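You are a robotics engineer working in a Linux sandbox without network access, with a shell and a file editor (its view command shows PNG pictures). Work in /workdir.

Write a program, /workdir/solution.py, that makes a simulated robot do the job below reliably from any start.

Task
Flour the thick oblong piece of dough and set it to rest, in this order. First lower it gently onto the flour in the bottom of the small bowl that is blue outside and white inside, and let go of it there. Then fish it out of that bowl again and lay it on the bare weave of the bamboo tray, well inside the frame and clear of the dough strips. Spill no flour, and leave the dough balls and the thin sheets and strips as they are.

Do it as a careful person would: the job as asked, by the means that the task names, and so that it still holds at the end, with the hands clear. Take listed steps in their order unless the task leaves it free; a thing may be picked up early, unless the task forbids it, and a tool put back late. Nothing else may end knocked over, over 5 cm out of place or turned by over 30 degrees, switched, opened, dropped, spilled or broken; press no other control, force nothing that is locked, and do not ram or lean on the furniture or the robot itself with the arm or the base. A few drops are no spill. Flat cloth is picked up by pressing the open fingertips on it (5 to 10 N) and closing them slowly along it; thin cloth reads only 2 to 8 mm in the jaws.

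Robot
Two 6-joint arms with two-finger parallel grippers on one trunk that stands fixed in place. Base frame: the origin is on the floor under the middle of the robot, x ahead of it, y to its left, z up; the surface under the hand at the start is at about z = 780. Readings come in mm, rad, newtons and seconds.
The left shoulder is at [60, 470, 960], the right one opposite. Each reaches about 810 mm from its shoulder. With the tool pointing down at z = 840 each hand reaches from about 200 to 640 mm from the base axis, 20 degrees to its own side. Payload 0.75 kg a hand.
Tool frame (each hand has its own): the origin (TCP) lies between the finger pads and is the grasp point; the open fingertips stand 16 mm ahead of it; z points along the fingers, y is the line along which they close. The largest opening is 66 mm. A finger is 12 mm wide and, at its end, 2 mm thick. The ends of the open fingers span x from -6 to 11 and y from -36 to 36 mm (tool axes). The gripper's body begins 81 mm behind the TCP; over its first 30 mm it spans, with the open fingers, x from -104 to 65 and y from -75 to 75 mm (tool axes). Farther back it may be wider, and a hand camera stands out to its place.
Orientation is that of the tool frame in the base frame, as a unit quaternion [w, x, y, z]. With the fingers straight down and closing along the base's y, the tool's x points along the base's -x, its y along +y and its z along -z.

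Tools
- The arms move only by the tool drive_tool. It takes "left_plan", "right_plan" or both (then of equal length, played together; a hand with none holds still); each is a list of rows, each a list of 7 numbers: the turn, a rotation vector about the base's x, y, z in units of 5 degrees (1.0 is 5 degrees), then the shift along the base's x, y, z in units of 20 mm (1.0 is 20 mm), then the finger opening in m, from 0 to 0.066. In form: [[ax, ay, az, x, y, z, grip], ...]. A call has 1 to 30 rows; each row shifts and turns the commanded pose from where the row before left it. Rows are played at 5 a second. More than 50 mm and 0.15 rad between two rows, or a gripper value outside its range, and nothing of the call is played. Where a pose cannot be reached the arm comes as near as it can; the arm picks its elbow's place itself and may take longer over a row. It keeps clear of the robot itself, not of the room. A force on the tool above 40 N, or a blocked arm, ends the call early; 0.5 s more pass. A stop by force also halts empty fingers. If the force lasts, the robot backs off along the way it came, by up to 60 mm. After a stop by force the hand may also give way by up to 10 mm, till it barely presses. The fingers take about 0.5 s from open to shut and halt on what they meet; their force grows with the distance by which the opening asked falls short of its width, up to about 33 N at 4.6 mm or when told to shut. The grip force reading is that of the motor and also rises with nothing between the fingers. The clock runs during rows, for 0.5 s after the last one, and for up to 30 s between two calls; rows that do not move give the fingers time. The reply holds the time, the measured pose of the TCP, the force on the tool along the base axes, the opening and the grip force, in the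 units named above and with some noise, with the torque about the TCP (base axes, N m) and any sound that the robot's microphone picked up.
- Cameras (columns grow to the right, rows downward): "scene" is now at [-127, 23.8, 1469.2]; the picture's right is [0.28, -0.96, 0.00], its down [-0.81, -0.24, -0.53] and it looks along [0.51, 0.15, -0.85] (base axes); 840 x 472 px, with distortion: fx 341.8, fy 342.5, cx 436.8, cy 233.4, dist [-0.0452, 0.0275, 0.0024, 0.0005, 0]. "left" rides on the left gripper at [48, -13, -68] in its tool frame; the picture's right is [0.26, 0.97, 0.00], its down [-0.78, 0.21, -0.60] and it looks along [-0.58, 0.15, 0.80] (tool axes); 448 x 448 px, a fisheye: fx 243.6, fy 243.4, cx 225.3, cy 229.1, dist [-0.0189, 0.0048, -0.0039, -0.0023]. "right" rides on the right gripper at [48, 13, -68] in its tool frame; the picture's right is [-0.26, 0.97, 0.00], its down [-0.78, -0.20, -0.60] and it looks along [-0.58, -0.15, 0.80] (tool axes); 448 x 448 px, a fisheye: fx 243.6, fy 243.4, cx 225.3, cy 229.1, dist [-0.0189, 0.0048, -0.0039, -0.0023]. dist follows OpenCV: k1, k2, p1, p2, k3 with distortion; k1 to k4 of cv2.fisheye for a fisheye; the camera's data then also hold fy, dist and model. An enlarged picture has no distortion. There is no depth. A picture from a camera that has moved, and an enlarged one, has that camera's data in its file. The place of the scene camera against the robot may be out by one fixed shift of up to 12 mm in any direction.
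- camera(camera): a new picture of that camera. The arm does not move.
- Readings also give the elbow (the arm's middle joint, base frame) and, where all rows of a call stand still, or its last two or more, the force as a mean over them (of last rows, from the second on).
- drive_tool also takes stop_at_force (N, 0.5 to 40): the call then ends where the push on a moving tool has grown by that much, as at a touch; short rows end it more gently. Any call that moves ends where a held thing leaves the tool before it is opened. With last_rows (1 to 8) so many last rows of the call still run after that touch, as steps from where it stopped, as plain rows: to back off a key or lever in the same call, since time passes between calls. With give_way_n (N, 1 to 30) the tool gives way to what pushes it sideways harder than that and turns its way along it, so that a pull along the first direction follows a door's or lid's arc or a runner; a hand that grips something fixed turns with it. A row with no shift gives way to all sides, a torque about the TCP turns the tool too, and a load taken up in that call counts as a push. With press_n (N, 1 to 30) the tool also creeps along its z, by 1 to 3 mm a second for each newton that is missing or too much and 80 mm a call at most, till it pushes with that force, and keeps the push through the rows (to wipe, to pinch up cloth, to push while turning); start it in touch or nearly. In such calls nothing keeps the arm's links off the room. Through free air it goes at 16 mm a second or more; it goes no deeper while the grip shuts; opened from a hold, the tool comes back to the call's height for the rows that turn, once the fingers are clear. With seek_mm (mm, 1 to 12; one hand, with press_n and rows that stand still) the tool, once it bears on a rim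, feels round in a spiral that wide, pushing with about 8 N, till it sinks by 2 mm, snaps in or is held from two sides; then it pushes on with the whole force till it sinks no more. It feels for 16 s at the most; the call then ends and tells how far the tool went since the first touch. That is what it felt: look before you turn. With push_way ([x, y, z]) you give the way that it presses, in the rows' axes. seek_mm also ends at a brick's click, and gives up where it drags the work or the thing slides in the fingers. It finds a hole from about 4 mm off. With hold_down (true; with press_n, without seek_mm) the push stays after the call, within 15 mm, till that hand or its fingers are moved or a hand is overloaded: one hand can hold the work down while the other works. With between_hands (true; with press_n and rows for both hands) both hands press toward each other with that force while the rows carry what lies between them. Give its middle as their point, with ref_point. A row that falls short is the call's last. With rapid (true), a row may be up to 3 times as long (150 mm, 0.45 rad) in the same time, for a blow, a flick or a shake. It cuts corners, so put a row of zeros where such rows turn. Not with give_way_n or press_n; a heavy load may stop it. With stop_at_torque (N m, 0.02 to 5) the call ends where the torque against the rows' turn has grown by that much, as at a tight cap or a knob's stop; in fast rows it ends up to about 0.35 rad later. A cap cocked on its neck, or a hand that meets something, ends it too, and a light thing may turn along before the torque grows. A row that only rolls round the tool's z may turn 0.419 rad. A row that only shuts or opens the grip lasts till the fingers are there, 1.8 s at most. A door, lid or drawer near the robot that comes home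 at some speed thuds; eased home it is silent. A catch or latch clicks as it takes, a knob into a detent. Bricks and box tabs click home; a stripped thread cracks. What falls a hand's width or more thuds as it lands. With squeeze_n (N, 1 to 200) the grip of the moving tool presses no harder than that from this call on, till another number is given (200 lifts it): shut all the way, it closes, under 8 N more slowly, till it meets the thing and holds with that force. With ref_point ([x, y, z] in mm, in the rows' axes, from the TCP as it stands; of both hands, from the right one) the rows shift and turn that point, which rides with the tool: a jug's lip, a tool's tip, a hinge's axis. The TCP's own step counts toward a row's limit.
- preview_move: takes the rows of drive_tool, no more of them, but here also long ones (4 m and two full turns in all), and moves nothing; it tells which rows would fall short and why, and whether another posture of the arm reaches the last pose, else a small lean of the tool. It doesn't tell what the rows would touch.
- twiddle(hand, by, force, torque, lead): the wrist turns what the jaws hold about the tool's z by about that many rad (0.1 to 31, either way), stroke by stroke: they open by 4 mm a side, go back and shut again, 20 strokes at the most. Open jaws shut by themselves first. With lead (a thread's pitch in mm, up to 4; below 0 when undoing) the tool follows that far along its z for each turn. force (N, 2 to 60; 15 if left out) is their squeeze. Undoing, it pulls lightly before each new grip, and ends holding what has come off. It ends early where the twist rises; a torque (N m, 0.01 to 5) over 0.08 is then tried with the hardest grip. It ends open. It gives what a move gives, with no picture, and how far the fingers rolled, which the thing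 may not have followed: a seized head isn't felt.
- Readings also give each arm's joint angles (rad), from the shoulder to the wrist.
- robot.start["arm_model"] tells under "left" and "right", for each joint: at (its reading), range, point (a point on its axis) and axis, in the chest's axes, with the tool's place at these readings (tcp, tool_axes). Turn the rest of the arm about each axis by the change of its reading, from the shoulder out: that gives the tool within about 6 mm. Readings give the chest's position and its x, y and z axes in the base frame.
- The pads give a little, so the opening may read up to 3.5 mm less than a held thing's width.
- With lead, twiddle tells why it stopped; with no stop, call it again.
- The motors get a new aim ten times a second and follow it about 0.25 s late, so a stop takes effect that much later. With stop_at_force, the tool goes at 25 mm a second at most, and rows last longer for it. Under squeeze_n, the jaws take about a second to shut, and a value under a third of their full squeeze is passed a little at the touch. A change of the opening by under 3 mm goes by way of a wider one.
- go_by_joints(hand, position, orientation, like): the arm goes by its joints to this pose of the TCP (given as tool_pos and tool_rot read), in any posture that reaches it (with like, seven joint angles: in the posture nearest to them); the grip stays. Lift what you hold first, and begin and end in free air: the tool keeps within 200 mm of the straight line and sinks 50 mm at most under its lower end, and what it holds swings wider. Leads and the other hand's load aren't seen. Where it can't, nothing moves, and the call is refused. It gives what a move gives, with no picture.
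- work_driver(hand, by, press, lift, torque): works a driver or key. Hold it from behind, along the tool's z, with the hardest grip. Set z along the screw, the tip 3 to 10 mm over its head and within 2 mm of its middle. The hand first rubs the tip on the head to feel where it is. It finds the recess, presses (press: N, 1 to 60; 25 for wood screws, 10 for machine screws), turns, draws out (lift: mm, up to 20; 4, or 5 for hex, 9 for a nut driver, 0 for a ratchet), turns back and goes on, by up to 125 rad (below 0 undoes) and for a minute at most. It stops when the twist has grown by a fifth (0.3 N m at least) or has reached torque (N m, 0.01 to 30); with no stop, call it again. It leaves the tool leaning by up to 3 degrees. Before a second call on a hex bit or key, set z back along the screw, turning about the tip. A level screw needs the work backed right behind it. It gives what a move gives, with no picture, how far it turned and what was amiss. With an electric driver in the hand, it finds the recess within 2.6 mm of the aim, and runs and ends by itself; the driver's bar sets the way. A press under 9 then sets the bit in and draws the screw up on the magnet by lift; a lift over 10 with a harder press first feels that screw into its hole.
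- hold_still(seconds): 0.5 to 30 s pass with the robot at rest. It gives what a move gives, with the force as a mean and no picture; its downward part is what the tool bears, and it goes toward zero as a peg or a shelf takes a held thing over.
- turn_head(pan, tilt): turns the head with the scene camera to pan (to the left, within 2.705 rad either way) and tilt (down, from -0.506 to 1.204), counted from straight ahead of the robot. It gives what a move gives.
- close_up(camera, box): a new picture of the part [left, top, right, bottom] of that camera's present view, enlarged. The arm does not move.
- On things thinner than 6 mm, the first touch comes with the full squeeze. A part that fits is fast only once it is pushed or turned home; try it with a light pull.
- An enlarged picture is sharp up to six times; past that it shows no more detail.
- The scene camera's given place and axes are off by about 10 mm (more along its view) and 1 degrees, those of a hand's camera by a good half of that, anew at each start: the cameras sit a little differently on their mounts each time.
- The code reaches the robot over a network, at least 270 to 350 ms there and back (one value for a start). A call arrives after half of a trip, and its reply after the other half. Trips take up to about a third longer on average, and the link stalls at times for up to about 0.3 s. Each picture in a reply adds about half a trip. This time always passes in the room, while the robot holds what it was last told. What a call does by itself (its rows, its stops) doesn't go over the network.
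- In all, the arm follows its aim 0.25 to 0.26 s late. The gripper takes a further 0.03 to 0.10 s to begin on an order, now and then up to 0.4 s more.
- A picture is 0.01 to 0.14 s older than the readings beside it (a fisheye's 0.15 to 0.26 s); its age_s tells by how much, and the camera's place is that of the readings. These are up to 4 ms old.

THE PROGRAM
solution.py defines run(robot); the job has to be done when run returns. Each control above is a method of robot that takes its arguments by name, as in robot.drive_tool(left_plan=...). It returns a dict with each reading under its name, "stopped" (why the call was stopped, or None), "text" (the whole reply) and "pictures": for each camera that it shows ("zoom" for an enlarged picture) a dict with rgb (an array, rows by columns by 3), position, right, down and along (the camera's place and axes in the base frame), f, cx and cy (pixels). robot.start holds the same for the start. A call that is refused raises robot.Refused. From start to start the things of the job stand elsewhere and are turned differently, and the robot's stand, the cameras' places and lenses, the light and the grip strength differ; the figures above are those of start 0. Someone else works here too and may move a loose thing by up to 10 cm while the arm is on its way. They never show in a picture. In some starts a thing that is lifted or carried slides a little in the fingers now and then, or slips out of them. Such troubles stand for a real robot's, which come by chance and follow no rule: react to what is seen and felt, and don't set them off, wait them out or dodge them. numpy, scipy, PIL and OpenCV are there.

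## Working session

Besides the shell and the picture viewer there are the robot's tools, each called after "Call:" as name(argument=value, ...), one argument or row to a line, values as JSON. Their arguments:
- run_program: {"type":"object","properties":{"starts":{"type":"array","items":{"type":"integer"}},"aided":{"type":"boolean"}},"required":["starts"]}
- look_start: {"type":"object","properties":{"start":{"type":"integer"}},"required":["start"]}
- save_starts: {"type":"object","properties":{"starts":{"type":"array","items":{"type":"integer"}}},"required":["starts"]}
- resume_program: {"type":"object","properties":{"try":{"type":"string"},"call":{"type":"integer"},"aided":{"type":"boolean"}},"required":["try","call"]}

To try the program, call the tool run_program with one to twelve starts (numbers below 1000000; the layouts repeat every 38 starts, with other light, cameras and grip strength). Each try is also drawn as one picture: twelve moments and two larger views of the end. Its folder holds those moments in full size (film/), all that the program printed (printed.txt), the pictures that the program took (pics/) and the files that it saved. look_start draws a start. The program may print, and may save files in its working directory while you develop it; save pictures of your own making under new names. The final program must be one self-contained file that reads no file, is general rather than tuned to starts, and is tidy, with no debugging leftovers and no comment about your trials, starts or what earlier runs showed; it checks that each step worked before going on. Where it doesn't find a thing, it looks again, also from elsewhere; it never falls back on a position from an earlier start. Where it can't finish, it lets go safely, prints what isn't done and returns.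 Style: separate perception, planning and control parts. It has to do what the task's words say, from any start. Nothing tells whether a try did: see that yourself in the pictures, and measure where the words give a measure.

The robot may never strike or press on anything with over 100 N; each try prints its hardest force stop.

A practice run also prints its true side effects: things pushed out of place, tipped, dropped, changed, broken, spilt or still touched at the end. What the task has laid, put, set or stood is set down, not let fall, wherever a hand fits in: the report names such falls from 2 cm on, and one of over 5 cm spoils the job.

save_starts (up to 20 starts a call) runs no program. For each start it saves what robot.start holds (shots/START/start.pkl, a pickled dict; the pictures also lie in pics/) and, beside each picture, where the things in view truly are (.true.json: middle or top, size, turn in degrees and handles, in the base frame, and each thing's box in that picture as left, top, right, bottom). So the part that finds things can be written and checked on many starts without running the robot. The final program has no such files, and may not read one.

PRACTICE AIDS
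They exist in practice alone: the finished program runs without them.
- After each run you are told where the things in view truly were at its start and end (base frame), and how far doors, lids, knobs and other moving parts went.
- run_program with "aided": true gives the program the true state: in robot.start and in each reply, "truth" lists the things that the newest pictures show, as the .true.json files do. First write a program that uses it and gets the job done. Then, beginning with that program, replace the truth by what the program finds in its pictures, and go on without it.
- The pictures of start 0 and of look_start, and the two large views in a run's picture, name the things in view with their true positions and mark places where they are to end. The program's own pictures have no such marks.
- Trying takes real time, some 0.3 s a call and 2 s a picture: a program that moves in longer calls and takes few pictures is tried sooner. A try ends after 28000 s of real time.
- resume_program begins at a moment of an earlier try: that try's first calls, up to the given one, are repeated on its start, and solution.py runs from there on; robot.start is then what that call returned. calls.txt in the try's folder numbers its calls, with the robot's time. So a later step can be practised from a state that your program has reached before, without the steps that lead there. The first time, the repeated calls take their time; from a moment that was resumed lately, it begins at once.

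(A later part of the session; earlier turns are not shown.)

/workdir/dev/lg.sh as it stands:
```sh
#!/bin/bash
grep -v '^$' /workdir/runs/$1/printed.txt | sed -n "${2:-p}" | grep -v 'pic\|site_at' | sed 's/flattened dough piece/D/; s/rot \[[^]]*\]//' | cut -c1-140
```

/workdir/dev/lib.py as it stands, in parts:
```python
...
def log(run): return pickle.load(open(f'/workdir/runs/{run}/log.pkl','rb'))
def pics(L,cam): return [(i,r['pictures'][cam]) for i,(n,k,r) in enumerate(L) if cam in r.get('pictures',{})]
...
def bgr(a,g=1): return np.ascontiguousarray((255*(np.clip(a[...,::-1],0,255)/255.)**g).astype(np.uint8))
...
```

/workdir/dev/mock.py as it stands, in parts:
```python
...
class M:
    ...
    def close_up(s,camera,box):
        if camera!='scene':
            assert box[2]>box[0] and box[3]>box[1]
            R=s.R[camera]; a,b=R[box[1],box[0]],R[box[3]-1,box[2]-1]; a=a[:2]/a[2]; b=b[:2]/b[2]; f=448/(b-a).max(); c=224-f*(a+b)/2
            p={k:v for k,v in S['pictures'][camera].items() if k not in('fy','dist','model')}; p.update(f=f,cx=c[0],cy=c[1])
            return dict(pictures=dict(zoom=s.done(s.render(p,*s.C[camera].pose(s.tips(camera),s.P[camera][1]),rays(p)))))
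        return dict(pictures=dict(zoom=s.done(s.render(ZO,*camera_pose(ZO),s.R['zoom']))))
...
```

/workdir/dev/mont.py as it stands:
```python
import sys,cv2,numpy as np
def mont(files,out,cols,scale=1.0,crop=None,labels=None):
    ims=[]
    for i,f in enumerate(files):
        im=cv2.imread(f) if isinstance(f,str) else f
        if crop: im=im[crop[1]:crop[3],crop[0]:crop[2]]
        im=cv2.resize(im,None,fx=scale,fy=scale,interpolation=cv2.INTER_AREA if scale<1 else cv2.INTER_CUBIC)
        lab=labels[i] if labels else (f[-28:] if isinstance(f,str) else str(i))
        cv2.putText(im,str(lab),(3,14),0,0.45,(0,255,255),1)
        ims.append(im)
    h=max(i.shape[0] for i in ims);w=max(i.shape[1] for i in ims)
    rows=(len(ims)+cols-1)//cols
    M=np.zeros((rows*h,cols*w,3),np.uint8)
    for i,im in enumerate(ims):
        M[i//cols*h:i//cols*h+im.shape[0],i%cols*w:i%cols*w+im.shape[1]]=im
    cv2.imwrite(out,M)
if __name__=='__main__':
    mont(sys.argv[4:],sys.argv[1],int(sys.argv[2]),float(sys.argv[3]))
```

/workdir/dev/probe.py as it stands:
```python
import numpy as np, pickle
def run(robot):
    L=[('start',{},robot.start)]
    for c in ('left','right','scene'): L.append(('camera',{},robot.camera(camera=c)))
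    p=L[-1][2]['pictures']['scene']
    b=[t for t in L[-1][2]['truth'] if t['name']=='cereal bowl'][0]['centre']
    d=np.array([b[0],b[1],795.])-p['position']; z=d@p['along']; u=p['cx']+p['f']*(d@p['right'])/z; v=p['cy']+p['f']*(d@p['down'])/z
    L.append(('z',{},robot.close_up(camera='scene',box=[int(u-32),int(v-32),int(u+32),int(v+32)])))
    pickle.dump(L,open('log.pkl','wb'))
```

View /tmp/m.png

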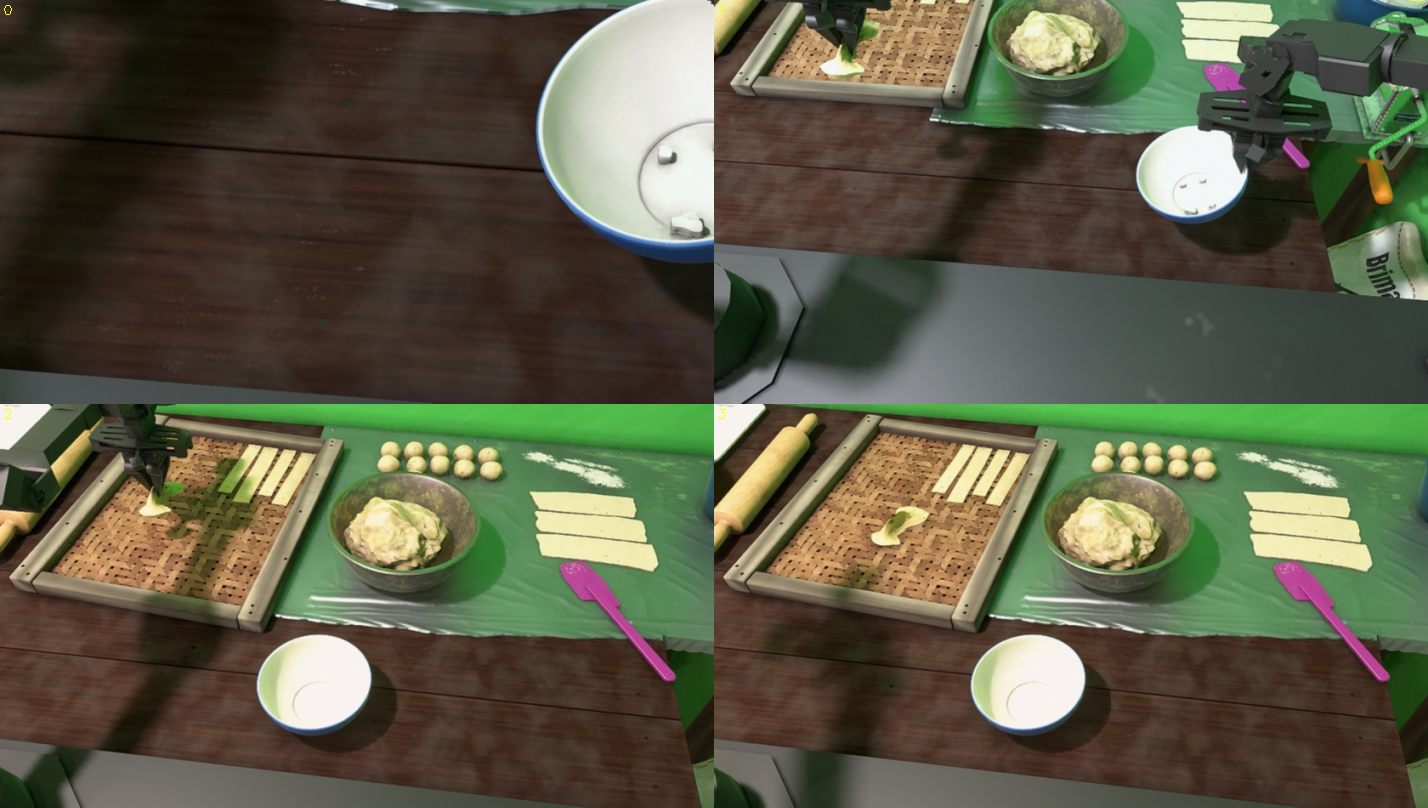

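```bash
cd /workdir; dev/lg.sh 030_start6 | grep '^\[1[01]' | cut -c1-120; python - <<'E'
s=open('/workdir/dev/probe.py').read()
s=s.replace("    pickle.dump","    L.append(('z',{},robot.close_up(camera='left',box=[110,30,340,260])))\n    pickle.dump")
open('/workdir/dev/probe.py','w').write(s)
E
cp dev/probe.py solution.py
```

```text
[10] t20 r [304.8 108.5 866.9] err [-2.5 -5.1 -9.1]  hd -113 lean 15 F [2. 4. 5.] gap 65.8 0.2
[100] t167 l [331.1 155.3 841.8] err [-1.   1.8  1.8]  hd 131 lean 0 F [ 1. -3.  6.] gap 39.6 0.1
[101] t169 l [331.9 155.  815. ] err [-0.2  1.5 -1. ]  hd 131 lean 0 F [ 3. -1.  6.] gap 39.6 0.0
[102] t170 sink [8.] [332.6 154.2 805.5] F [ 2. -1.  5.] gap 39.6 0.2
[103] t172 sink [2.] [332.3 154.4 803.8] F [ 4. -3.  5.] gap 39.6 0.0
[105] t176 grip [] [331.7 155.9 801.2] F [2. 0. 3.] gap 2.6 13.8
[108] t180 l [330.9 155.7 841. ] err [-0.8 -0.2 -2. ]  hd 131 lean 0 F [-1. -0. -9.] gap 3.5 3.1
[109] t182 l [331.3 154.4 872.4] err [ 0.4 -1.3 -1.6]  hd 130 lean 0 F [-2.  0. -8.] gap 3.5 3.1
[110] t185 l [374.1 332.3 877.3] err [-2.9 -4.   3.3]  hd 157 lean 1 F [13. -7. -3.] gap 3.5 2.7
[111] t188 l [663.6 462.4 859.9] err [  0.5   0.  -14.1]  hd -180 lean 8 F [-28.  -1.  -2.] gap 3.5 3.3
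[113] t191 l [660.6 463.7 813.9] err [-2.5  1.3  0.9]  hd -180 lean 6 F [ 6. -0.  5.] gap 3.5 2.8
[114] t192 sink [17.9] [662.3 463.2 798.7] F [ 5. -1.  6.] gap 3.5 3.1
[115] t194 sink [2.] [662.  463.2 796.3] F [-8. -0.  6.] gap 3.3 3.5
[116] t195 sink [2.] [662.4 462.9 795.8] F [ 4. -1.  7.] gap 3.3 3.7
[117] t196 sink [2.] [662.9 462.7 794.9] F [ 5. -0.  9.] gap 3.3 3.6
[118] t197 sink [-1.6] [662.9 462.6 794.6] F [-4.  1.  8.] gap 3.3 3.0
[119] t201 let_go [66.] [662.  468.5 792.7] F [10.  2.  8.] gap 65.6 0.0
```

Call:
resume_program(
  try="030_start3",
  call=102,
  aided=true,
)

```text
start 3: the program ran to its end; ended at 177 s after 5 calls; force stops 0; side effects: spilled 4 ml or g; dough piece is still touched; something was spilt; picture: runs/033_start3/film.png
truly, at the start (base frame, mm): flattened dough piece middle [427.0, -215.0, 784.0]; cereal bowl middle [303.0, 143.0, 814.0], turned -30.0 degrees; bamboo tray middle [680.0, 440.0, 796.0], turned -95.0 degrees; floury dough bowl middle [608.0, 58.0, 827.0], turned -90.0 degrees; dough lump middle [616.0, 74.0, 827.0]; purple spatula middle [522.0, -296.0, 784.0], turned -151.0 degrees
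truly, at the end (base frame, mm): flattened dough piece middle [349.0, 320.0, 875.0]; cereal bowl middle [303.0, 143.0, 814.0], turned -30.0 degrees; bamboo tray middle [680.0, 440.0, 796.0], turned -95.0 degrees; pasta machine crank middle [503.0, -495.0, 871.0], turned to -0.0 degrees (shut 0.0, open 360.0); left wide noodle roller middle [563.0, -599.0, 887.0], turned to 0.0 degrees (shut 0.0, open 360.0); right wide noodle roller middle [562.0, -616.0, 887.0], turned to 0.0 degrees (shut 0.0, open 360.0); left fine noodle roller middle [561.0, -635.0, 887.0], turned to 0.0 degrees (shut 0.0, open 360.0); plain roller middle [566.0, -548.0, 880.0], turned to -0.0 degrees (shut 0.0, open 360.0); right fine noodle roller middle [560.0, -652.0, 887.0], turned to 0.0 degrees (shut 0.0, open 360.0); dough lump middle [616.0, 74.0, 827.0]; floury dough bowl middle [608.0, 58.0, 827.0], turned -90.0 degrees; thickness dial middle [668.0, -536.0, 880.0], turned to 45.0 degrees (shut 0.0, open 270.0)
truly, parts that move: pasta machine crank turns from 0 (shut) to 360 (open) degrees: -0 at the start, -0 to -0 on the way, -0 at the end; right wide noodle roller turns from 0 (shut) to 360 (open) degrees: 0 at the start, 0 to 0 on the way, 0 at the end; plain roller turns from 0 (shut) to 360 (open) degrees: -0 at the start, -0 to -0 on the way, -0 at the end; right fine noodle roller turns from 0 (shut) to 360 (open) degrees: 0 at the start, 0 to 0 on the way, 0 at the end; thickness dial turns from 0 (shut) to 270 (open) degrees: 45 at the start, 45 to 45 on the way, 45 at the end; left wide noodle roller turns from 0 (shut) to 360 (open) degrees: 0 at the start, 0 to 0 on the way, 0 at the end; left fine noodle roller turns from 0 (shut) to 360 (open) degrees: 0 at the start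, 0 to 0 on the way, 0 at the end
```

Call:
resume_program(
  try="030_start3",
  call=90,
  aided=true,
)

```text
start 3: the program ran to its end; ended at 158 s after 5 calls; force stops 0; side effects: none; picture: runs/034_start3/film.png
truly, at the start (base frame, mm): flattened dough piece middle [427.0, -215.0, 784.0]; cereal bowl middle [303.0, 143.0, 814.0], turned -30.0 degrees; bamboo tray middle [680.0, 440.0, 796.0], turned -95.0 degrees; floury dough bowl middle [608.0, 58.0, 827.0], turned -90.0 degrees; dough lump middle [616.0, 74.0, 827.0]; purple spatula middle [522.0, -296.0, 784.0], turned -151.0 degrees
truly, at the end (base frame, mm): flattened dough piece middle [305.0, 142.0, 804.0]; cereal bowl middle [303.0, 143.0, 814.0], turned -30.0 degrees; bamboo tray middle [680.0, 440.0, 796.0], turned -95.0 degrees; pasta machine crank middle [503.0, -495.0, 871.0], turned to -0.0 degrees (shut 0.0, open 360.0); left wide noodle roller middle [563.0, -599.0, 887.0], turned to 0.0 degrees (shut 0.0, open 360.0); right wide noodle roller middle [562.0, -616.0, 887.0], turned to 0.0 degrees (shut 0.0, open 360.0); left fine noodle roller middle [561.0, -635.0, 887.0], turned to 0.0 degrees (shut 0.0, open 360.0); plain roller middle [566.0, -548.0, 880.0], turned to -0.0 degrees (shut 0.0, open 360.0); floury dough bowl middle [608.0, 58.0, 827.0], turned -90.0 degrees; right fine noodle roller middle [560.0, -652.0, 887.0], turned to 0.0 degrees (shut 0.0, open 360.0); dough lump middle [616.0, 74.0, 827.0]; thickness dial middle [668.0, -536.0, 880.0], turned to 45.0 degrees (shut 0.0, open 270.0)
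truly, parts that move: pasta machine crank turns from 0 (shut) to 360 (open) degrees: -0 at the start, -0 to -0 on the way, -0 at the end; right wide noodle roller turns from 0 (shut) to 360 (open) degrees: 0 at the start, 0 to 0 on the way, 0 at the end; plain roller turns from 0 (shut) to 360 (open) degrees: -0 at the start, -0 to -0 on the way, -0 at the end; right fine noodle roller turns from 0 (shut) to 360 (open) degrees: 0 at the start, 0 to 0 on the way, 0 at the end; thickness dial turns from 0 (shut) to 270 (open) degrees: 45 at the start, 45 to 45 on the way, 45 at the end; left wide noodle roller turns from 0 (shut) to 360 (open) degrees: 0 at the start, 0 to 0 on the way, 0 at the end; left fine noodle roller turns from 0 (shut) to 360 (open) degrees: 0 at the start, 0 to 0 on the way, 0 at the end
```

```bash
cd /workdir/dev; python - <<'E'
from lib import *
ims=[];lab=[]
for r in ('034_start3','033_start3'):
    L=log(r); Z=pics(L,'zoom')
    ims.append(bgr(Z[0][1]['rgb'][:448,150:700],1.3)); lab.append(r)
    ims.append(cv2.resize(bgr(Z[1][1]['rgb'],1),(550,448))); lab.append(r)
mont(ims,'/tmp/m.png',2,1.1,labels=lab)
E
```

```text
(no output)
```

View /tmp/m.png

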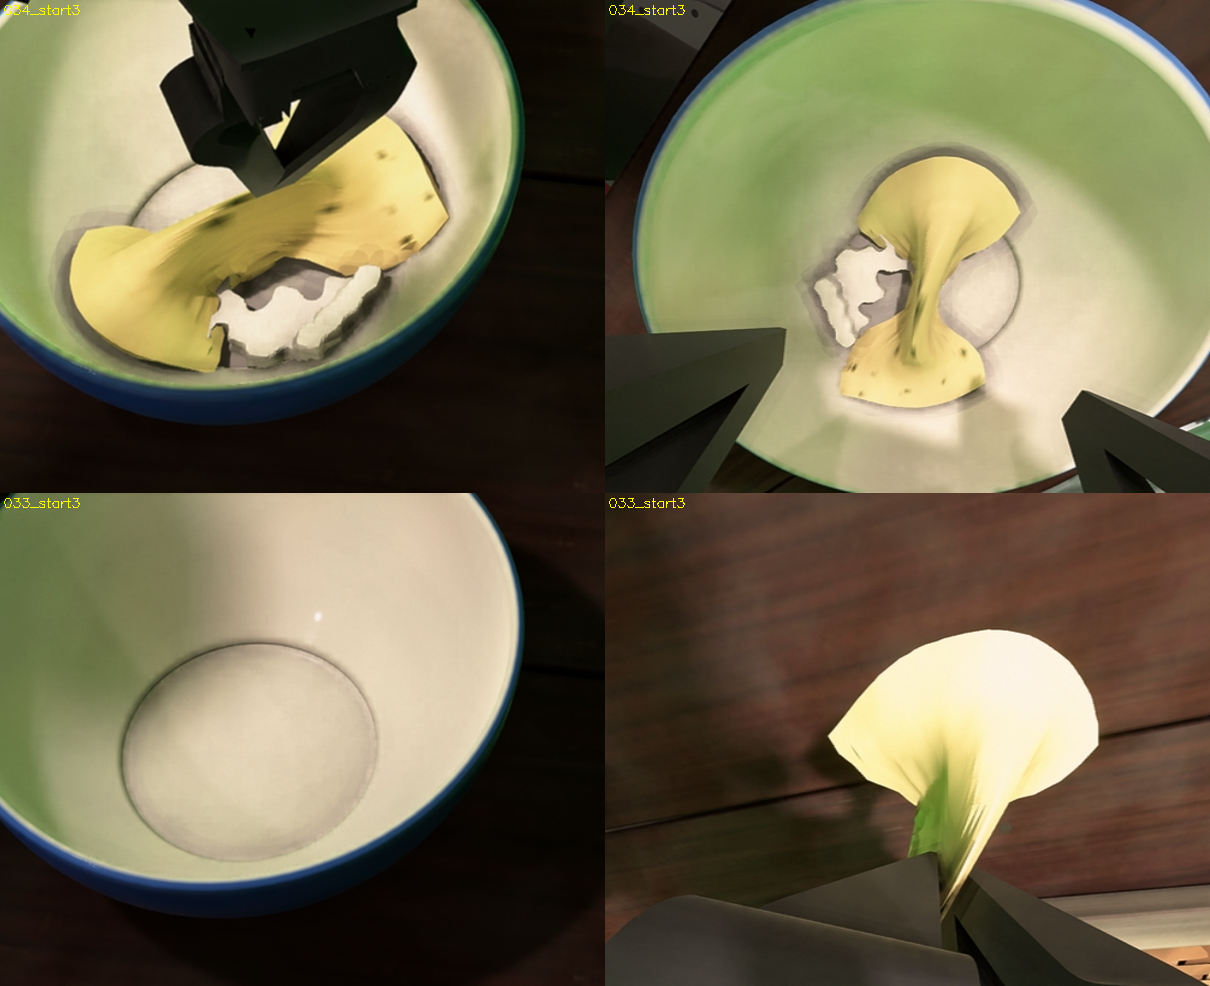

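```bash
cd /workdir && ls && wc -l src/*.py dev/*.py && cat src/a_head.py src/g_arm.py
```

```text
dev
pics
runs
shots
solution.py
src
start0
   136 src/a_head.py
   194 src/b_cam.py
    95 src/c_bowl.py
   122 src/d_dough.py
    27 src/e_scene.py
   125 src/f_plan.py
   246 src/g_arm.py
   172 src/h_skills.py
   128 src/i_job.py
     7 dev/allp.py
    40 dev/arm0.py
    13 dev/bp.py
    11 dev/cams.py
    53 dev/e1.py
   422 dev/e2.py
   128 dev/e3.py
    27 dev/e4.py
    13 dev/ed.py
    26 dev/fc.py
    19 dev/flour.py
    16 dev/fr.py
    36 dev/geo.py
     8 dev/hz.py
    23 dev/kin.py
    33 dev/lib.py
    13 dev/list.py
     7 dev/mkx.py
    84 dev/mock.py
    18 dev/mont.py
    14 dev/o1.py
    10 dev/probe.py
     8 dev/sh.py
    11 dev/sq.py
    12 dev/t1.py
    12 dev/t10.py
    13 dev/t11.py
    18 dev/t12.py
    31 dev/t13.py
    30 dev/t14.py
    14 dev/t15.py
    11 dev/t2.py
    41 dev/t3.py
    20 dev/t4.py
    17 dev/t5.py
    15 dev/t6.py
    15 dev/t7.py
    14 dev/t8.py
    16 dev/t9.py
    11 dev/tops.py
    59 dev/wrap.py
    33 dev/x1.py
    19 dev/x10.py
    21 dev/x11.py
    25 dev/x2.py
    19 dev/x3.py
    17 dev/x4.py
    32 dev/x5.py
    16 dev/x6.py
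    13 dev/x7.py
    20 dev/x8.py
    17 dev/x9.py
    45 dev/x_base.py
     7 dev/zf.py
  2918 total
"""Flour the thick piece of dough in the small bowl and lay it on the bamboo tray.

Lengths are in mm and angles in rad, in the robot's base frame, unless noted.
"""
from collections import namedtuple
from contextlib import suppress
from itertools import cycle

import cv2
import numpy as np
from scipy import ndimage
from scipy.optimize import least_squares, minimize
from scipy.spatial.transform import Rotation

UP = np.array([0.0, 0.0, 1.0])
TIPS = np.array([0.0, 0.0, 16.0])    # between the fingertips, in the tool's axes
FULL_GAP = 66.0                      # widest opening of the jaws

TABLE_Z = 780.0
TABLE_FRONT = np.array([330.0, 0.0])  # the part of the table between the arms
RIM_Z = TABLE_Z + 68.0               # the small bowl
RIM_RADIUS = 74.0
BOWL_Z = TABLE_Z + 21.0              # fingertips this high stay out of the flour that the dough rests on
WEAVE_Z = TABLE_Z + 9.0              # the tray
DOUGH_THICKNESS = 9.0
DOUGH_RADIUS = 49.0                  # from its middle to its corners


class Trouble(Exception):
    """A step did not work; the job looks again and goes on from what it sees."""


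class Lost(Trouble):
    """The jaws are empty where they should hold the dough."""


# ======================================================================
# Geometry
# ======================================================================

def rotation(vector):
    return cv2.Rodrigues(np.asarray(vector, float))[0]


def rotation_vector(matrix):
    return cv2.Rodrigues(matrix)[0].ravel()


def wrap(angle, period=2 * np.pi):
    return (angle + period / 2) % period - period / 2


def direction(angle):
    return np.array([np.cos(angle), np.sin(angle)])


def bearing(vector):
    return float(np.arctan2(vector[1], vector[0]))


def at_height(xy, z):
    xy = np.asarray(xy, float)[..., :2]
    return np.concatenate([xy, np.full(xy.shape[:-1] + (1,), float(z))], -1)


def tool_axes(heading, lean=0.0):
    """Fingers down, the tool's x along the heading, and the fingers leaning towards it."""
    return rotation(UP * heading) @ np.diag([1.0, -1.0, -1.0]) @ rotation([0.0, lean, 0.0])


def split_axes(axes):
    """Heading and tilt (a level rotation vector) of a tool that points roughly down."""
    axis = np.cross(-UP, axes[:, 2])
    size = np.linalg.norm(axis)
    tilt = axis * np.arctan2(size, -axes[2, 2]) / max(size, 1e-9)
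    return bearing(rotation(-tilt) @ axes[:, 0]), tilt


class Kinematics:
    """One arm's six moving joints, from robot.start["arm_model"]."""

    LEVER = 200.0        # weighs angles against lengths
    RESERVE = 20.0       # the arm stays this much short of full stretch

    def __init__(self, start, side):
        model = start["arm_model"][side]
        chest = np.array(start["chest position"], float)
        axes = np.array(model["axis"], float)
        self.used = np.flatnonzero(np.linalg.norm(axes, axis=1) > 0.5)
        self.axes = axes[self.used] / np.linalg.norm(axes[self.used], axis=1, keepdims=True)
        self.points = np.array(model["point"], float)[self.used] + chest
        self.home = np.array(model["at"], float)[self.used]
        self.limits = np.array(model["range"], float)[self.used]
        self.home_tcp = np.array(model["tcp"], float) + chest
        self.home_axes = Rotation.from_matrix(np.array(model["tool_axes"]).T).as_matrix()
        self.shoulder, elbow, wrist = self.points[[1, 2, 4]]
        self.reach = np.linalg.norm(elbow - self.shoulder) + np.linalg.norm(wrist - elbow) - self.RESERVE
        self.hand_length = np.linalg.norm(self.home_tcp - wrist) + TIPS[2]

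    def spare_reach(self, tips, axes):
        return self.reach - np.linalg.norm(tips - self.hand_length * axes[:, 2] - self.shoulder)

    def lean_out(self, tips, axes):
        """The axes, leant away from the shoulder just so far that the fingertips get to their place."""
        pivot = np.cross(tips - self.shoulder, UP)
        step = rotation(0.002 * pivot / np.linalg.norm(pivot))
        for _ in range(400):
            if self.spare_reach(tips, axes) >= 0:
                break
            axes = step @ axes
        return axes

    def forward(self, joints):
        """TCP, tool axes and Jacobian."""
        turn, shift, axes, points = np.eye(3), np.zeros(3), [], []
        for axis, point, angle in zip(self.axes, self.points, joints - self.home):
            axes.append(turn @ axis)
            points.append(turn @ point + shift)
            step = rotation(axis * angle)
            shift = shift + turn @ (point - step @ point)
            turn = turn @ step
        tcp = turn @ self.home_tcp + shift
        axes = np.array(axes)
        jacobian = np.vstack([np.cross(axes, tcp - np.array(points)).T, axes.T * self.LEVER])
        return tcp, turn @ self.home_axes, jacobian

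    def inverse(self, tcp, axes, seed):
        joints = np.array(seed, float)
        for _ in range(40):
            now_tcp, now_axes, jacobian = self.forward(joints)
            miss = np.r_[tcp - now_tcp, self.LEVER * rotation_vector(axes @ now_axes.T)]
            if np.linalg.norm(miss) < 0.05:
                break
            step = np.linalg.solve(jacobian.T @ jacobian + 20 * np.eye(6), jacobian.T @ miss)
            joints = np.clip(joints + step / max(1.0, np.abs(step).max() / 0.3), *self.limits.T)
        return joints


# ======================================================================
# Control: the arms and the head
# ======================================================================

class Link:
    """The robot with its newest readings."""

    def __init__(self, robot):
        self.robot = robot
        self.readings = robot.start

    def call(self, name, **arguments):
        try:
            reply = getattr(self.robot, name)(**arguments)
        except self.robot.Refused as refusal:
            raise Trouble(f"{name} was refused: {refusal}") from refusal
        if "left_tool_pos" in reply:
            self.readings = reply
        return reply

    def picture(self, camera, box=None):
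        if box is None:
            return self.call("camera", camera=camera)["pictures"][camera]
        return self.call("close_up", camera=camera, box=box)["pictures"]["zoom"]


class Arm:
    """Brings the fingertips to true poses, allowing for the play that friction gives the joints."""

    PLAY = np.array([0.006, 0.042, 0.018, 0.009, 0.011, 0.006]) / 2
    ROW_SHIFT = 45.0
    ROW_TURN = 0.14
    MOST_LEAN = np.radians(45.0)
    SLIDING_SQUEEZE = 25.0
    HOLDING_SQUEEZE = 3.0
    LEAST_GAP = 2.5          # the pads must not meet through the dough

    def __init__(self, link, side):
        self.link, self.side = link, side
        self.kinematics = Kinematics(link.readings, side)
        self.shoulder = self.kinematics.shoulder
        self.camera = HandCamera(link.readings["pictures"][side], *self._read_tcp())
        self.error = HandError(self.shoulder)
        self.calibrated = False
        self.lead = np.zeros(6)          # how far each joint's aim is ahead of it, within its play
        self.asked_gap = FULL_GAP
        self.holding = False
        self.parked = False

    def _reading(self, name):
        return np.array(self.link.readings[f"{self.side}_{name}"], float)

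    def _read_tcp(self):
        return self._reading("tool_pos"), Rotation.from_quat(np.roll(self._reading("tool_rot"), -1)).as_matrix()

    def _joints(self):
        return self.kinematics.inverse(*self._read_tcp(), self._reading("joint angles")[self.kinematics.used])

    @property
    def pose(self):
        tcp, axes = self._read_tcp()
        return self.error.to_true(tcp + axes @ TIPS, axes)

    @property
    def tips(self):
        return self.pose[0]

    @property
    def gap(self):
        return float(np.clip(self._reading("finger_gap"), 0.0, FULL_GAP))

    @property
    def empty(self):
        return self.gap < self.LEAST_GAP + 1 and self._reading("finger_force") < 0.7

    def spare_reach(self, tips, axes):
        return self.kinematics.spare_reach(*self.error.to_read(tips, axes))

    def shoot(self, box=None):
        return Shot(self.link.picture(self.side, box), self.gap, self.holding)

    def view(self, shot, error=None):
        pose = (error or self.error).to_true(*self.camera.read_pose(shot.picture))
        view = View(shot.picture, self.camera.pose(*pose))
        view.clear = self.camera.clear_pixels(view, shot.gap, shot.loaded)
        return view

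    def _path(self, tips, axes, step):
        """TCP poses, as they should read, along a straight line; the wrist rolls within its range."""
        ends = []
        for place, turn in (self.pose, (tips, axes)):
            heading, tilt = split_axes(turn)
            middle = bearing(place - self.shoulder) + np.pi
            ends.append(np.r_[place, tilt, middle + wrap(heading - middle)])
        change = ends[1] - ends[0]
        count = int(max(np.linalg.norm(change[:3]) / step, np.linalg.norm(change[3:]) / 0.1)) + 1
        for state in np.linspace(*ends, count + 1)[1:]:
            place, turn = self.error.to_read(state[:3], rotation(state[3:6]) @ tool_axes(state[6]))
            turn = self.kinematics.lean_out(place, turn)
            yield place - turn @ TIPS, turn

    def _rows(self, shift, turn=np.zeros(3)):
        count = int(max(np.linalg.norm(shift) / self.ROW_SHIFT, np.linalg.norm(turn) / self.ROW_TURN)) + 1
        row = np.r_[np.degrees(turn) / 5 / count, shift / 20 / count, self.asked_gap / 1000]
        return [row.tolist()] * count

    def _is_harmless(self, stop):
        """Dough that yields is reported as having left the jaws, and a stretched arm's friction as a level force."""
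        stretched = self.spare_reach(*self.pose) < 15 and abs(self._reading("force")[2]) < 15
        return "left the tool" in stop or ("force" in stop and stretched)

    def _drive(self, rows, **options):
        """Plays the rows. False if they were cut short with nothing amiss."""
        self.parked = False
        for first in range(0, len(rows), 30):
            plan = {f"{self.side}_plan": rows[first:first + 30]}
            stop = self.link.call("drive_tool", **plan, **options)["stopped"]
            if stop:
                self.lead = np.zeros(6)
                self.link.call("hold_still", seconds=0.5)
            if self.holding and self.empty:
                self.holding = False
                raise Lost(f"the {self.side} hand has lost the dough")
            if stop and not self._is_harmless(stop):
                raise Trouble(f"the {self.side} arm {stop}")
            if stop:
                return False
        return True

    def _go(self, tips, axes, step):
        kinematics = self.kinematics
        (tcp, turn), joints = self._read_tcp(), self._joints()
        lead, run, rows = self.lead, np.zeros(6), []
        ahead = kinematics.forward(joints)[2] @ lead
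        rest = joints
        for next_tcp, next_turn in self._path(tips, axes, step):
            joints = kinematics.inverse(next_tcp, next_turn, joints)
            change = np.where(np.abs(joints - rest) > 0.0008 + 0.1 * self.PLAY, joints - rest, 0.0)
            rest = rest + change
            run = np.where(change * run < 0, 0.0, run) + change
            lead = np.where(change != 0, np.sign(change) * self.PLAY, lead)
            next_ahead = kinematics.forward(joints)[2] @ lead
            extra = next_ahead - ahead
            rows += self._rows(next_tcp - tcp + extra[:3],
                               rotation_vector(next_turn @ turn.T) + extra[3:] / kinematics.LEVER)
            tcp, turn, ahead = next_tcp, next_turn, next_ahead
        if not self._drive(rows):
            return False
        short = joints - self._joints()
        dragged = np.abs(run) > np.abs(short) + 0.002
        self.lead = np.where(dragged, lead, np.clip(lead + short, -self.PLAY, self.PLAY))
        return True

    def move(self, tips, axes, step=30.0):
        """Goes straight to a pose, by about `step` a row, leaning out where the arm is too short."""
        if -self.kinematics.lean_out(tips, axes)[2, 2] < np.cos(self.MOST_LEAN):
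            raise Trouble(f"the place is too far for the {self.side} hand")
        if not any(self._go(tips, axes, step) for _ in range(3)) or np.linalg.norm(self.tips - tips) > 45:
            raise Trouble(f"the {self.side} hand did not get to its place")

    def rise(self, z, step=15.0):
        tips, axes = self.pose
        if tips[2] < z - 3:
            self.move(at_height(tips, z), axes, step)

    def _work_jaws(self, gap):
        rows = []
        for self.asked_gap in np.linspace(self.gap, gap, max(1, int(abs(gap - self.gap) / 4.5)) + 1)[1:]:
            rows += self._rows(np.zeros(3))
        return self._drive(rows, squeeze_n=self.SLIDING_SQUEEZE)

    def grip(self):
        """Slides the fingers together slowly, then holds lightly."""
        for _ in range(4):
            if self.gap < 11 or self._work_jaws(8.0):
                break
        self.asked_gap, self.holding = self.LEAST_GAP, True
        self._drive(self._rows(np.zeros(3)) * 2, squeeze_n=self.HOLDING_SQUEEZE)

    def let_go(self, gap):
        self.holding = False
        if not any(self._work_jaws(gap) for _ in range(3)) or self.gap < gap / 2:
            raise Trouble(f"the {self.side} hand did not open")

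    def ease_down(self, z, lowest):
        """Sinks to just above z, then by small steps till the fingertips rest lightly on something.

        Returns whether they did so above the lowest level.
        """
        self.sink(self.tips[2] - z - 3)
        pressed = max(0.0, self.tips[2] - z - 4)
        while pressed < 2.5:
            aim = self.tips[2] - 2.0
            if aim < lowest - 1:
                return False
            self.sink(2.0)
            short = self.tips[2] - aim
            pressed = pressed + short if short > 1.0 else 0.0
        self.sink(1.0 - pressed)
        return True

    def sink(self, depth):
        """Lowers the aim straight down, which leaves the joints' play as it is."""
        count = int(abs(depth) / 4) + 1
        self._drive(self._rows(-depth / count * UP) * count)

    def park(self):
        """Up and aside, out of the head camera's sight of the table."""
        if not self.parked:
            self.rise(RIM_Z + 60)
            place = self.shoulder + [240.0, 90.0 * np.sign(self.shoulder[1]), 80.0]
            self.move(place, tool_axes(np.pi), 40.0)
            self.parked = True


class Head:
    """The head camera. Its aim is trued on a thing whose place a hand has measured."""

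    POSES = ((0.1, 0.85), (-0.1, 0.95), (0.3, 0.8))
    WORK_AREA = ((200, 0), (260, -330), (500, -420), (260, 330), (520, 740), (1000, 400))

    def __init__(self, link):
        self.link = link
        self.poses = cycle(self.POSES)
        self.box = None
        self.correction = np.eye(3)

    def look_elsewhere(self):
        pan, tilt = next(self.poses)
        self.link.call("turn_head", pan=pan, tilt=tilt)
        self.box = View(self.link.picture("scene")).box_around(at_height(self.WORK_AREA, TABLE_Z))

    def shoot(self):
        if self.box is None:
            self.look_elsewhere()
        return self.link.picture("scene", self.box)

    def view(self, picture):
        position, axes = camera_pose(picture)
        return View(picture, (position, self.correction @ axes))

    def true_up(self, view, seen, measured):
        a, b = ((point - view.position) / np.linalg.norm(point - view.position) for point in (seen, measured))
        self.correction = rotation(np.cross(a, b)) @ self.correction
```

```bash
cd /workdir && cat src/h_skills.py src/i_job.py
```

```text
# ======================================================================
# Control: what a hand does
# ======================================================================

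CARRY_Z = RIM_Z + 26.0
BOWL_GAP = 40.0          # jaws opened this far stay clear of the bowl's wall


def look_for(arm, name, find):
    """What `find` makes out in the hand's view; at need the hand rises and looks again."""
    for z in (0.0, CARRY_Z + 30, CARRY_Z + 100):
        arm.rise(z)
        found = find(arm.view(arm.shoot()))
        if found is not None:
            return found
    raise Trouble(f"the {arm.side} hand does not see the {name}")


def see_bowl(arm, near):
    return look_for(arm, "bowl", lambda view: find_rim(view, near)).middle


def sight_rim(arm, shot, near, errors):
    """The rim's middle and the lines of sight to it, under that error of the hand which shows it best."""
    found = [(find_rim(view, near), view) for view in (arm.view(shot, error) for error in errors)]
    rim, view = max(found, key=lambda item: len(item[0].points) if item[0] else 0)
    if rim is None:
        raise Trouble(f"the {arm.side} hand does not see the bowl")
    return rim.middle, (rim.points - view.position) @ view.axes


def fit_hand(arm, shots, bowl, errors):
    arm.camera.calibrate(shots)
    for _ in range(3):
        sightings = [(shot.picture, sight_rim(arm, shot, bowl, errors)[1]) for shot in shots]
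        error, bowl, misfit = fit_hand_error(arm.camera, arm.shoulder, sightings, bowl)
        errors = [error]
    if misfit > 1.8:
        raise Trouble("the bowl's rim does not show alike from all sides")
    return error


def calibrate(arm, bowl):
    """Finds the true mount of the camera and the true tilt and height of the hand. Returns the bowl's place."""
    guesses = [HandError(arm.shoulder, (roll, pitch, 0.0, 0.0)) for roll in (0, -4, 4) for pitch in (0, -4, 4, -8, 8)]
    shots = []
    for back, side, height, gap in ((50, 30, 85, 44), (40, -25, 45, 22), (45, 0, 28, 66), (15, 0, 24, 36)):
        arm.asked_gap = gap
        for _ in range(2):
            aimed_at, yaw = bowl, outward_yaw(arm, bowl)
            place = bowl - back * direction(yaw) + side * direction(yaw + np.pi / 2)
            arm.move(at_height(place, RIM_Z + height), tool_axes(yaw + np.pi))
            shot = arm.shoot()
            bowl = sight_rim(arm, shot, bowl, guesses)[0]
            if np.linalg.norm(bowl - aimed_at) < 50:
                break
        shots.append(shot)
    arm.error, arm.calibrated = fit_hand(arm, shots, bowl, guesses), True
    arm.rise(CARRY_Z + 20)
    return bowl


def see_dough(arm, site, radius):
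    """The dough near a site, by the hand's camera."""
    def on_open_ground(view):
        top = TopView(view, site.place, radius + 50, site.z + 5, (view.position[2] - site.z) / 220)
        return find_dough(top, 0.33, [site.place], radius)

    def in_bowl(view):
        """An enlarged picture is exposed for the white bowl, which glares in a plain one."""
        rim = find_rim(view, site.place)
        if rim is None:
            return None
        bottom = at_height(rim.middle + 58.0 * direction(np.arange(12) * np.pi / 6).T, BOWL_Z)
        close = arm.view(arm.shoot(view.box_around(bottom)))
        return find_dough_in_bowl(close, rim.middle) or find_dough_in_bowl(view, rim.middle)

    return look_for(arm, "dough", in_bowl if site.in_bowl else on_open_ground)


def hover(arm, site, yaw):
    """Takes the open hand high over a site and returns the dough that it sees there."""
    arm.asked_gap = FULL_GAP
    arm.move(at_height(site.place, CARRY_Z + 30), posture(arm, site, yaw)[0])
    return see_dough(arm, site, 150.0)


def approach_dough(arm, site, yaw):
    """Comes down over the dough by stages, looking anew at each."""
    grasp = plan_grasp(hover(arm, site, yaw))
    for z in (CARRY_Z,) if site.in_bowl else (CARRY_Z, site.z + 50, site.z + 30):
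        site = site._replace(place=grasp.place)
        arm.move(at_height(site.place, z), posture(arm, site, grasp.yaw)[0], 10.0)
        grasp = plan_grasp(see_dough(arm, site, 50.0))
        if np.linalg.norm(grasp.place - site.place) > 20:
            raise Trouble("the dough is no longer where it was")
    return grasp, posture(arm, site._replace(place=grasp.place), grasp.yaw)[0]


def straddle(arm, site, grasp, axes):
    """Centres the open jaws just above the dough."""
    z = site.z + 15
    spare = (arm.asked_gap - grasp.width) / 2
    for attempt in range(3):
        if attempt:
            arm.move(at_height(grasp.place, z + 15), axes, 5.0)
        arm.move(at_height(grasp.place, z), axes, 5.0)
        if spare < 4 and not site.in_bowl:
            outline = see_dough(arm, site._replace(place=grasp.place), 25.0).outline
            grasp = centred_grasp(outline, grasp.place, grasp.yaw, 14.0)
        if abs((arm.tips[:2] - grasp.place) @ direction(grasp.yaw + np.pi / 2)) < max(1.6, 0.6 * spare):
            break


def touch_down(arm, z):
    if not arm.ease_down(z, z - 20):
        raise Trouble("the fingertips did not meet the surface")


def pick(arm, site, yaw, misses):
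    """Takes the dough across its middle and lifts it. In the bowl, each miss lets the fingers go deeper."""
    grasp, axes = approach_dough(arm, site, yaw)
    arm.asked_gap = float(np.clip(grasp.width + 16, BOWL_GAP, FULL_GAP))
    if site.in_bowl:
        arm.move(at_height(grasp.place, RIM_Z - 8), axes, 8.0)
    straddle(arm, site, grasp, axes)
    if site.in_bowl:
        z = site.z + 3 - 4.5 * min(misses, 2)
        arm.ease_down(z, z)
    else:
        touch_down(arm, site.z)
    arm.grip()
    arm.move(at_height(arm.tips, site.z + 42), axes, 7.0)
    arm.rise(CARRY_Z, 12.0)


def carry(arm, via, site, yaw):
    arm.move(at_height(via, CARRY_Z), tool_axes(outward_yaw(arm, via) + np.pi), 25.0)
    arm.move(at_height(site.place, CARRY_Z), posture(arm, site, yaw)[0], 25.0)


def lower_into_bowl(arm, site, yaw):
    """Lowers the held dough onto the flour and lets go. Returns the site as the hand found it."""
    for z in (CARRY_Z - 4, RIM_Z + 10, RIM_Z - 15):
        for _ in range(4):
            site = site._replace(place=see_bowl(arm, site.place))
            axes, lean = posture(arm, site, yaw)
            if lean > BOWL_LEAN + LEAN_SLACK:
                raise Trouble(f"the bowl is too far for the {arm.side} hand")
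            if np.linalg.norm(arm.tips[:2] - site.place) < 12:
                break
            arm.rise(CARRY_Z)
            arm.move(at_height(site.place, CARRY_Z), axes, 15.0)
        else:
            raise Trouble("the hand did not get over the middle of the bowl")
        arm.move(at_height(site.place, z), axes, 8.0)
    arm.move(at_height(site.place, site.z + 12), axes, 5.0)
    arm.ease_down(site.z + 1, site.z + 1)
    arm.let_go(BOWL_GAP)
    return site


def set_down(arm, site, yaw):
    """Leaves the held dough at the site under the hand. Returns where that was."""
    if site.in_bowl:
        return lower_into_bowl(arm, site, yaw)
    arm.move(at_height(site.place, site.z + 24), posture(arm, site, yaw)[0], 10.0)
    arm.ease_down(site.z + 4, site.z + 2)
    arm.let_go(FULL_GAP)
    return site


# ======================================================================
# The job
# ======================================================================

class Job:
    """Works in rounds: each clears the view, looks at the table and moves the dough one stage on."""

    ROUNDS = 14

    def __init__(self, robot):
        link = Link(robot)
        self.arms = [Arm(link, side) for side in ("left", "right")]
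        self.head = Head(link)
        self.floured = False
        self.misses = 0              # grips in the bowl that came up empty
        self.taken_from = None       # the site and the yaw of the newest pick
        self.left_at = None          # where the dough was set down, unless it has been lifted since
        self.last_place = None       # where a hand last had it
        self.measured_bowl = None    # the bowl's place as a hand has just seen it

    def stand_back(self):
        """Puts a held dough back where it was taken and parks both arms."""
        for arm in self.arms:
            if arm.holding:
                site, yaw = self.taken_from
                arm.rise(CARRY_Z + 20)
                arm.move(at_height(site.place, CARRY_Z + 20), posture(arm, site, yaw)[0], 25.0)
                self.set_down(arm, site, yaw)
            elif arm.gap < 15:
                arm.let_go(BOWL_GAP)
            arm.park()

    def survey(self):
        picture = self.head.shoot()
        scene = Scene(self.head.view(picture))
        measured, self.measured_bowl = self.measured_bowl, None
        if scene.complete and measured is not None and np.linalg.norm(scene.bowl - measured) < 70:
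            self.head.true_up(scene.view, at_height(scene.bowl, RIM_Z), at_height(measured, RIM_Z))
            scene = Scene(self.head.view(picture))
        if not scene.complete:
            self.head.look_elsewhere()
            raise Trouble("the bowl and the tray are not both in sight")
        return scene

    def find_dough(self, scene):
        """The dough by the head's camera, or else by a hand where the dough last was."""
        dough = scene.dough(np.array([arm.shoulder for arm in self.arms]), self.last_place)
        if dough is not None:
            return dough
        place, self.last_place = self.last_place, None
        if place is None:
            self.head.look_elsewhere()
            raise Trouble("the dough is not in sight")
        site = site_at(scene, place)
        arm = min(self.arms, key=lambda arm: (not arm.calibrated, lean_at(arm, site)))
        dough = hover(arm, site, outward_yaw(arm, site.place))
        arm.park()
        return dough

    def set_down(self, arm, site, yaw):
        self.left_at = set_down(arm, site, yaw)
        if site.in_bowl:
            self.measured_bowl = self.left_at.place
        arm.rise(CARRY_Z, 8.0)

    def transfer(self, arm, scene, source, yaw, goal):
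        self.taken_from = source, yaw
        try:
            pick(arm, source, yaw, self.misses)
            self.left_at = None
            yaw = yaw_for(sorted(self.arms, key=lambda other: other is not arm), goal)
            carry(arm, detour(scene, source.place, goal.place), goal, yaw)
            if goal.z == WEAVE_Z and not lies_as_before(scene.view, self.head.view(self.head.shoot()), scene.weave):
                raise Trouble("the tray has been moved")
            self.set_down(arm, goal, yaw)
        except Lost:
            self.misses += source.in_bowl and self.left_at is not None
            raise
        finally:
            self.last_place = arm.tips[:2]

    def advance(self):
        """One round. True once the dough lies where it should."""
        self.stand_back()
        scene = self.survey()
        dough = self.find_dough(scene)
        source, yaw = site_at(scene, middle_of(dough.outline)), plan_grasp(dough).yaw
        was_set_down = self.left_at is not None and self.left_at.z == source.z
        self.floured |= was_set_down and source.in_bowl
        if self.floured and was_set_down and depth_inside(scene.weave, dough.outline).min() > 20:
            return True
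        goal = tray_site(self.arms, scene.weave) if self.floured else site_at(scene, scene.bowl)
        able = [arm for arm in self.arms if can_work_at(arm, source, yaw)]
        if not able:
            raise Trouble("the dough lies out of reach")
        arm = min(able, key=lambda arm: (not can_work_at(arm, goal), lean_at(arm, source, yaw)))
        if not arm.calibrated and np.linalg.norm(calibrate(arm, scene.bowl) - scene.bowl) > 50:
            raise Trouble("the bowl is not where it was seen")
        if not can_work_at(arm, goal):
            goal = relay_site(self.arms, scene, source.place)
        self.transfer(arm, scene, source, yaw, goal)
        return False

    def give_up(self):
        for arm in self.arms:
            with suppress(Trouble):
                if arm.holding:
                    arm.ease_down(arm.tips[2] - 20, TABLE_Z)
                    arm.let_go(BOWL_GAP)
                arm.park()
        print("Not done: the dough is " + ("floured, but not" if self.floured else "neither floured nor")
              + " seen to rest well inside the tray.")

    def run(self):
        for _ in range(self.ROUNDS):
            try:
                if self.advance():
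                    print("Done: the floured dough rests on the tray's bare weave.")
                    return
            except Trouble as trouble:
                print(f"Looking again, since {trouble}.")
        self.give_up()


def run(robot):
    Job(robot).run()
```

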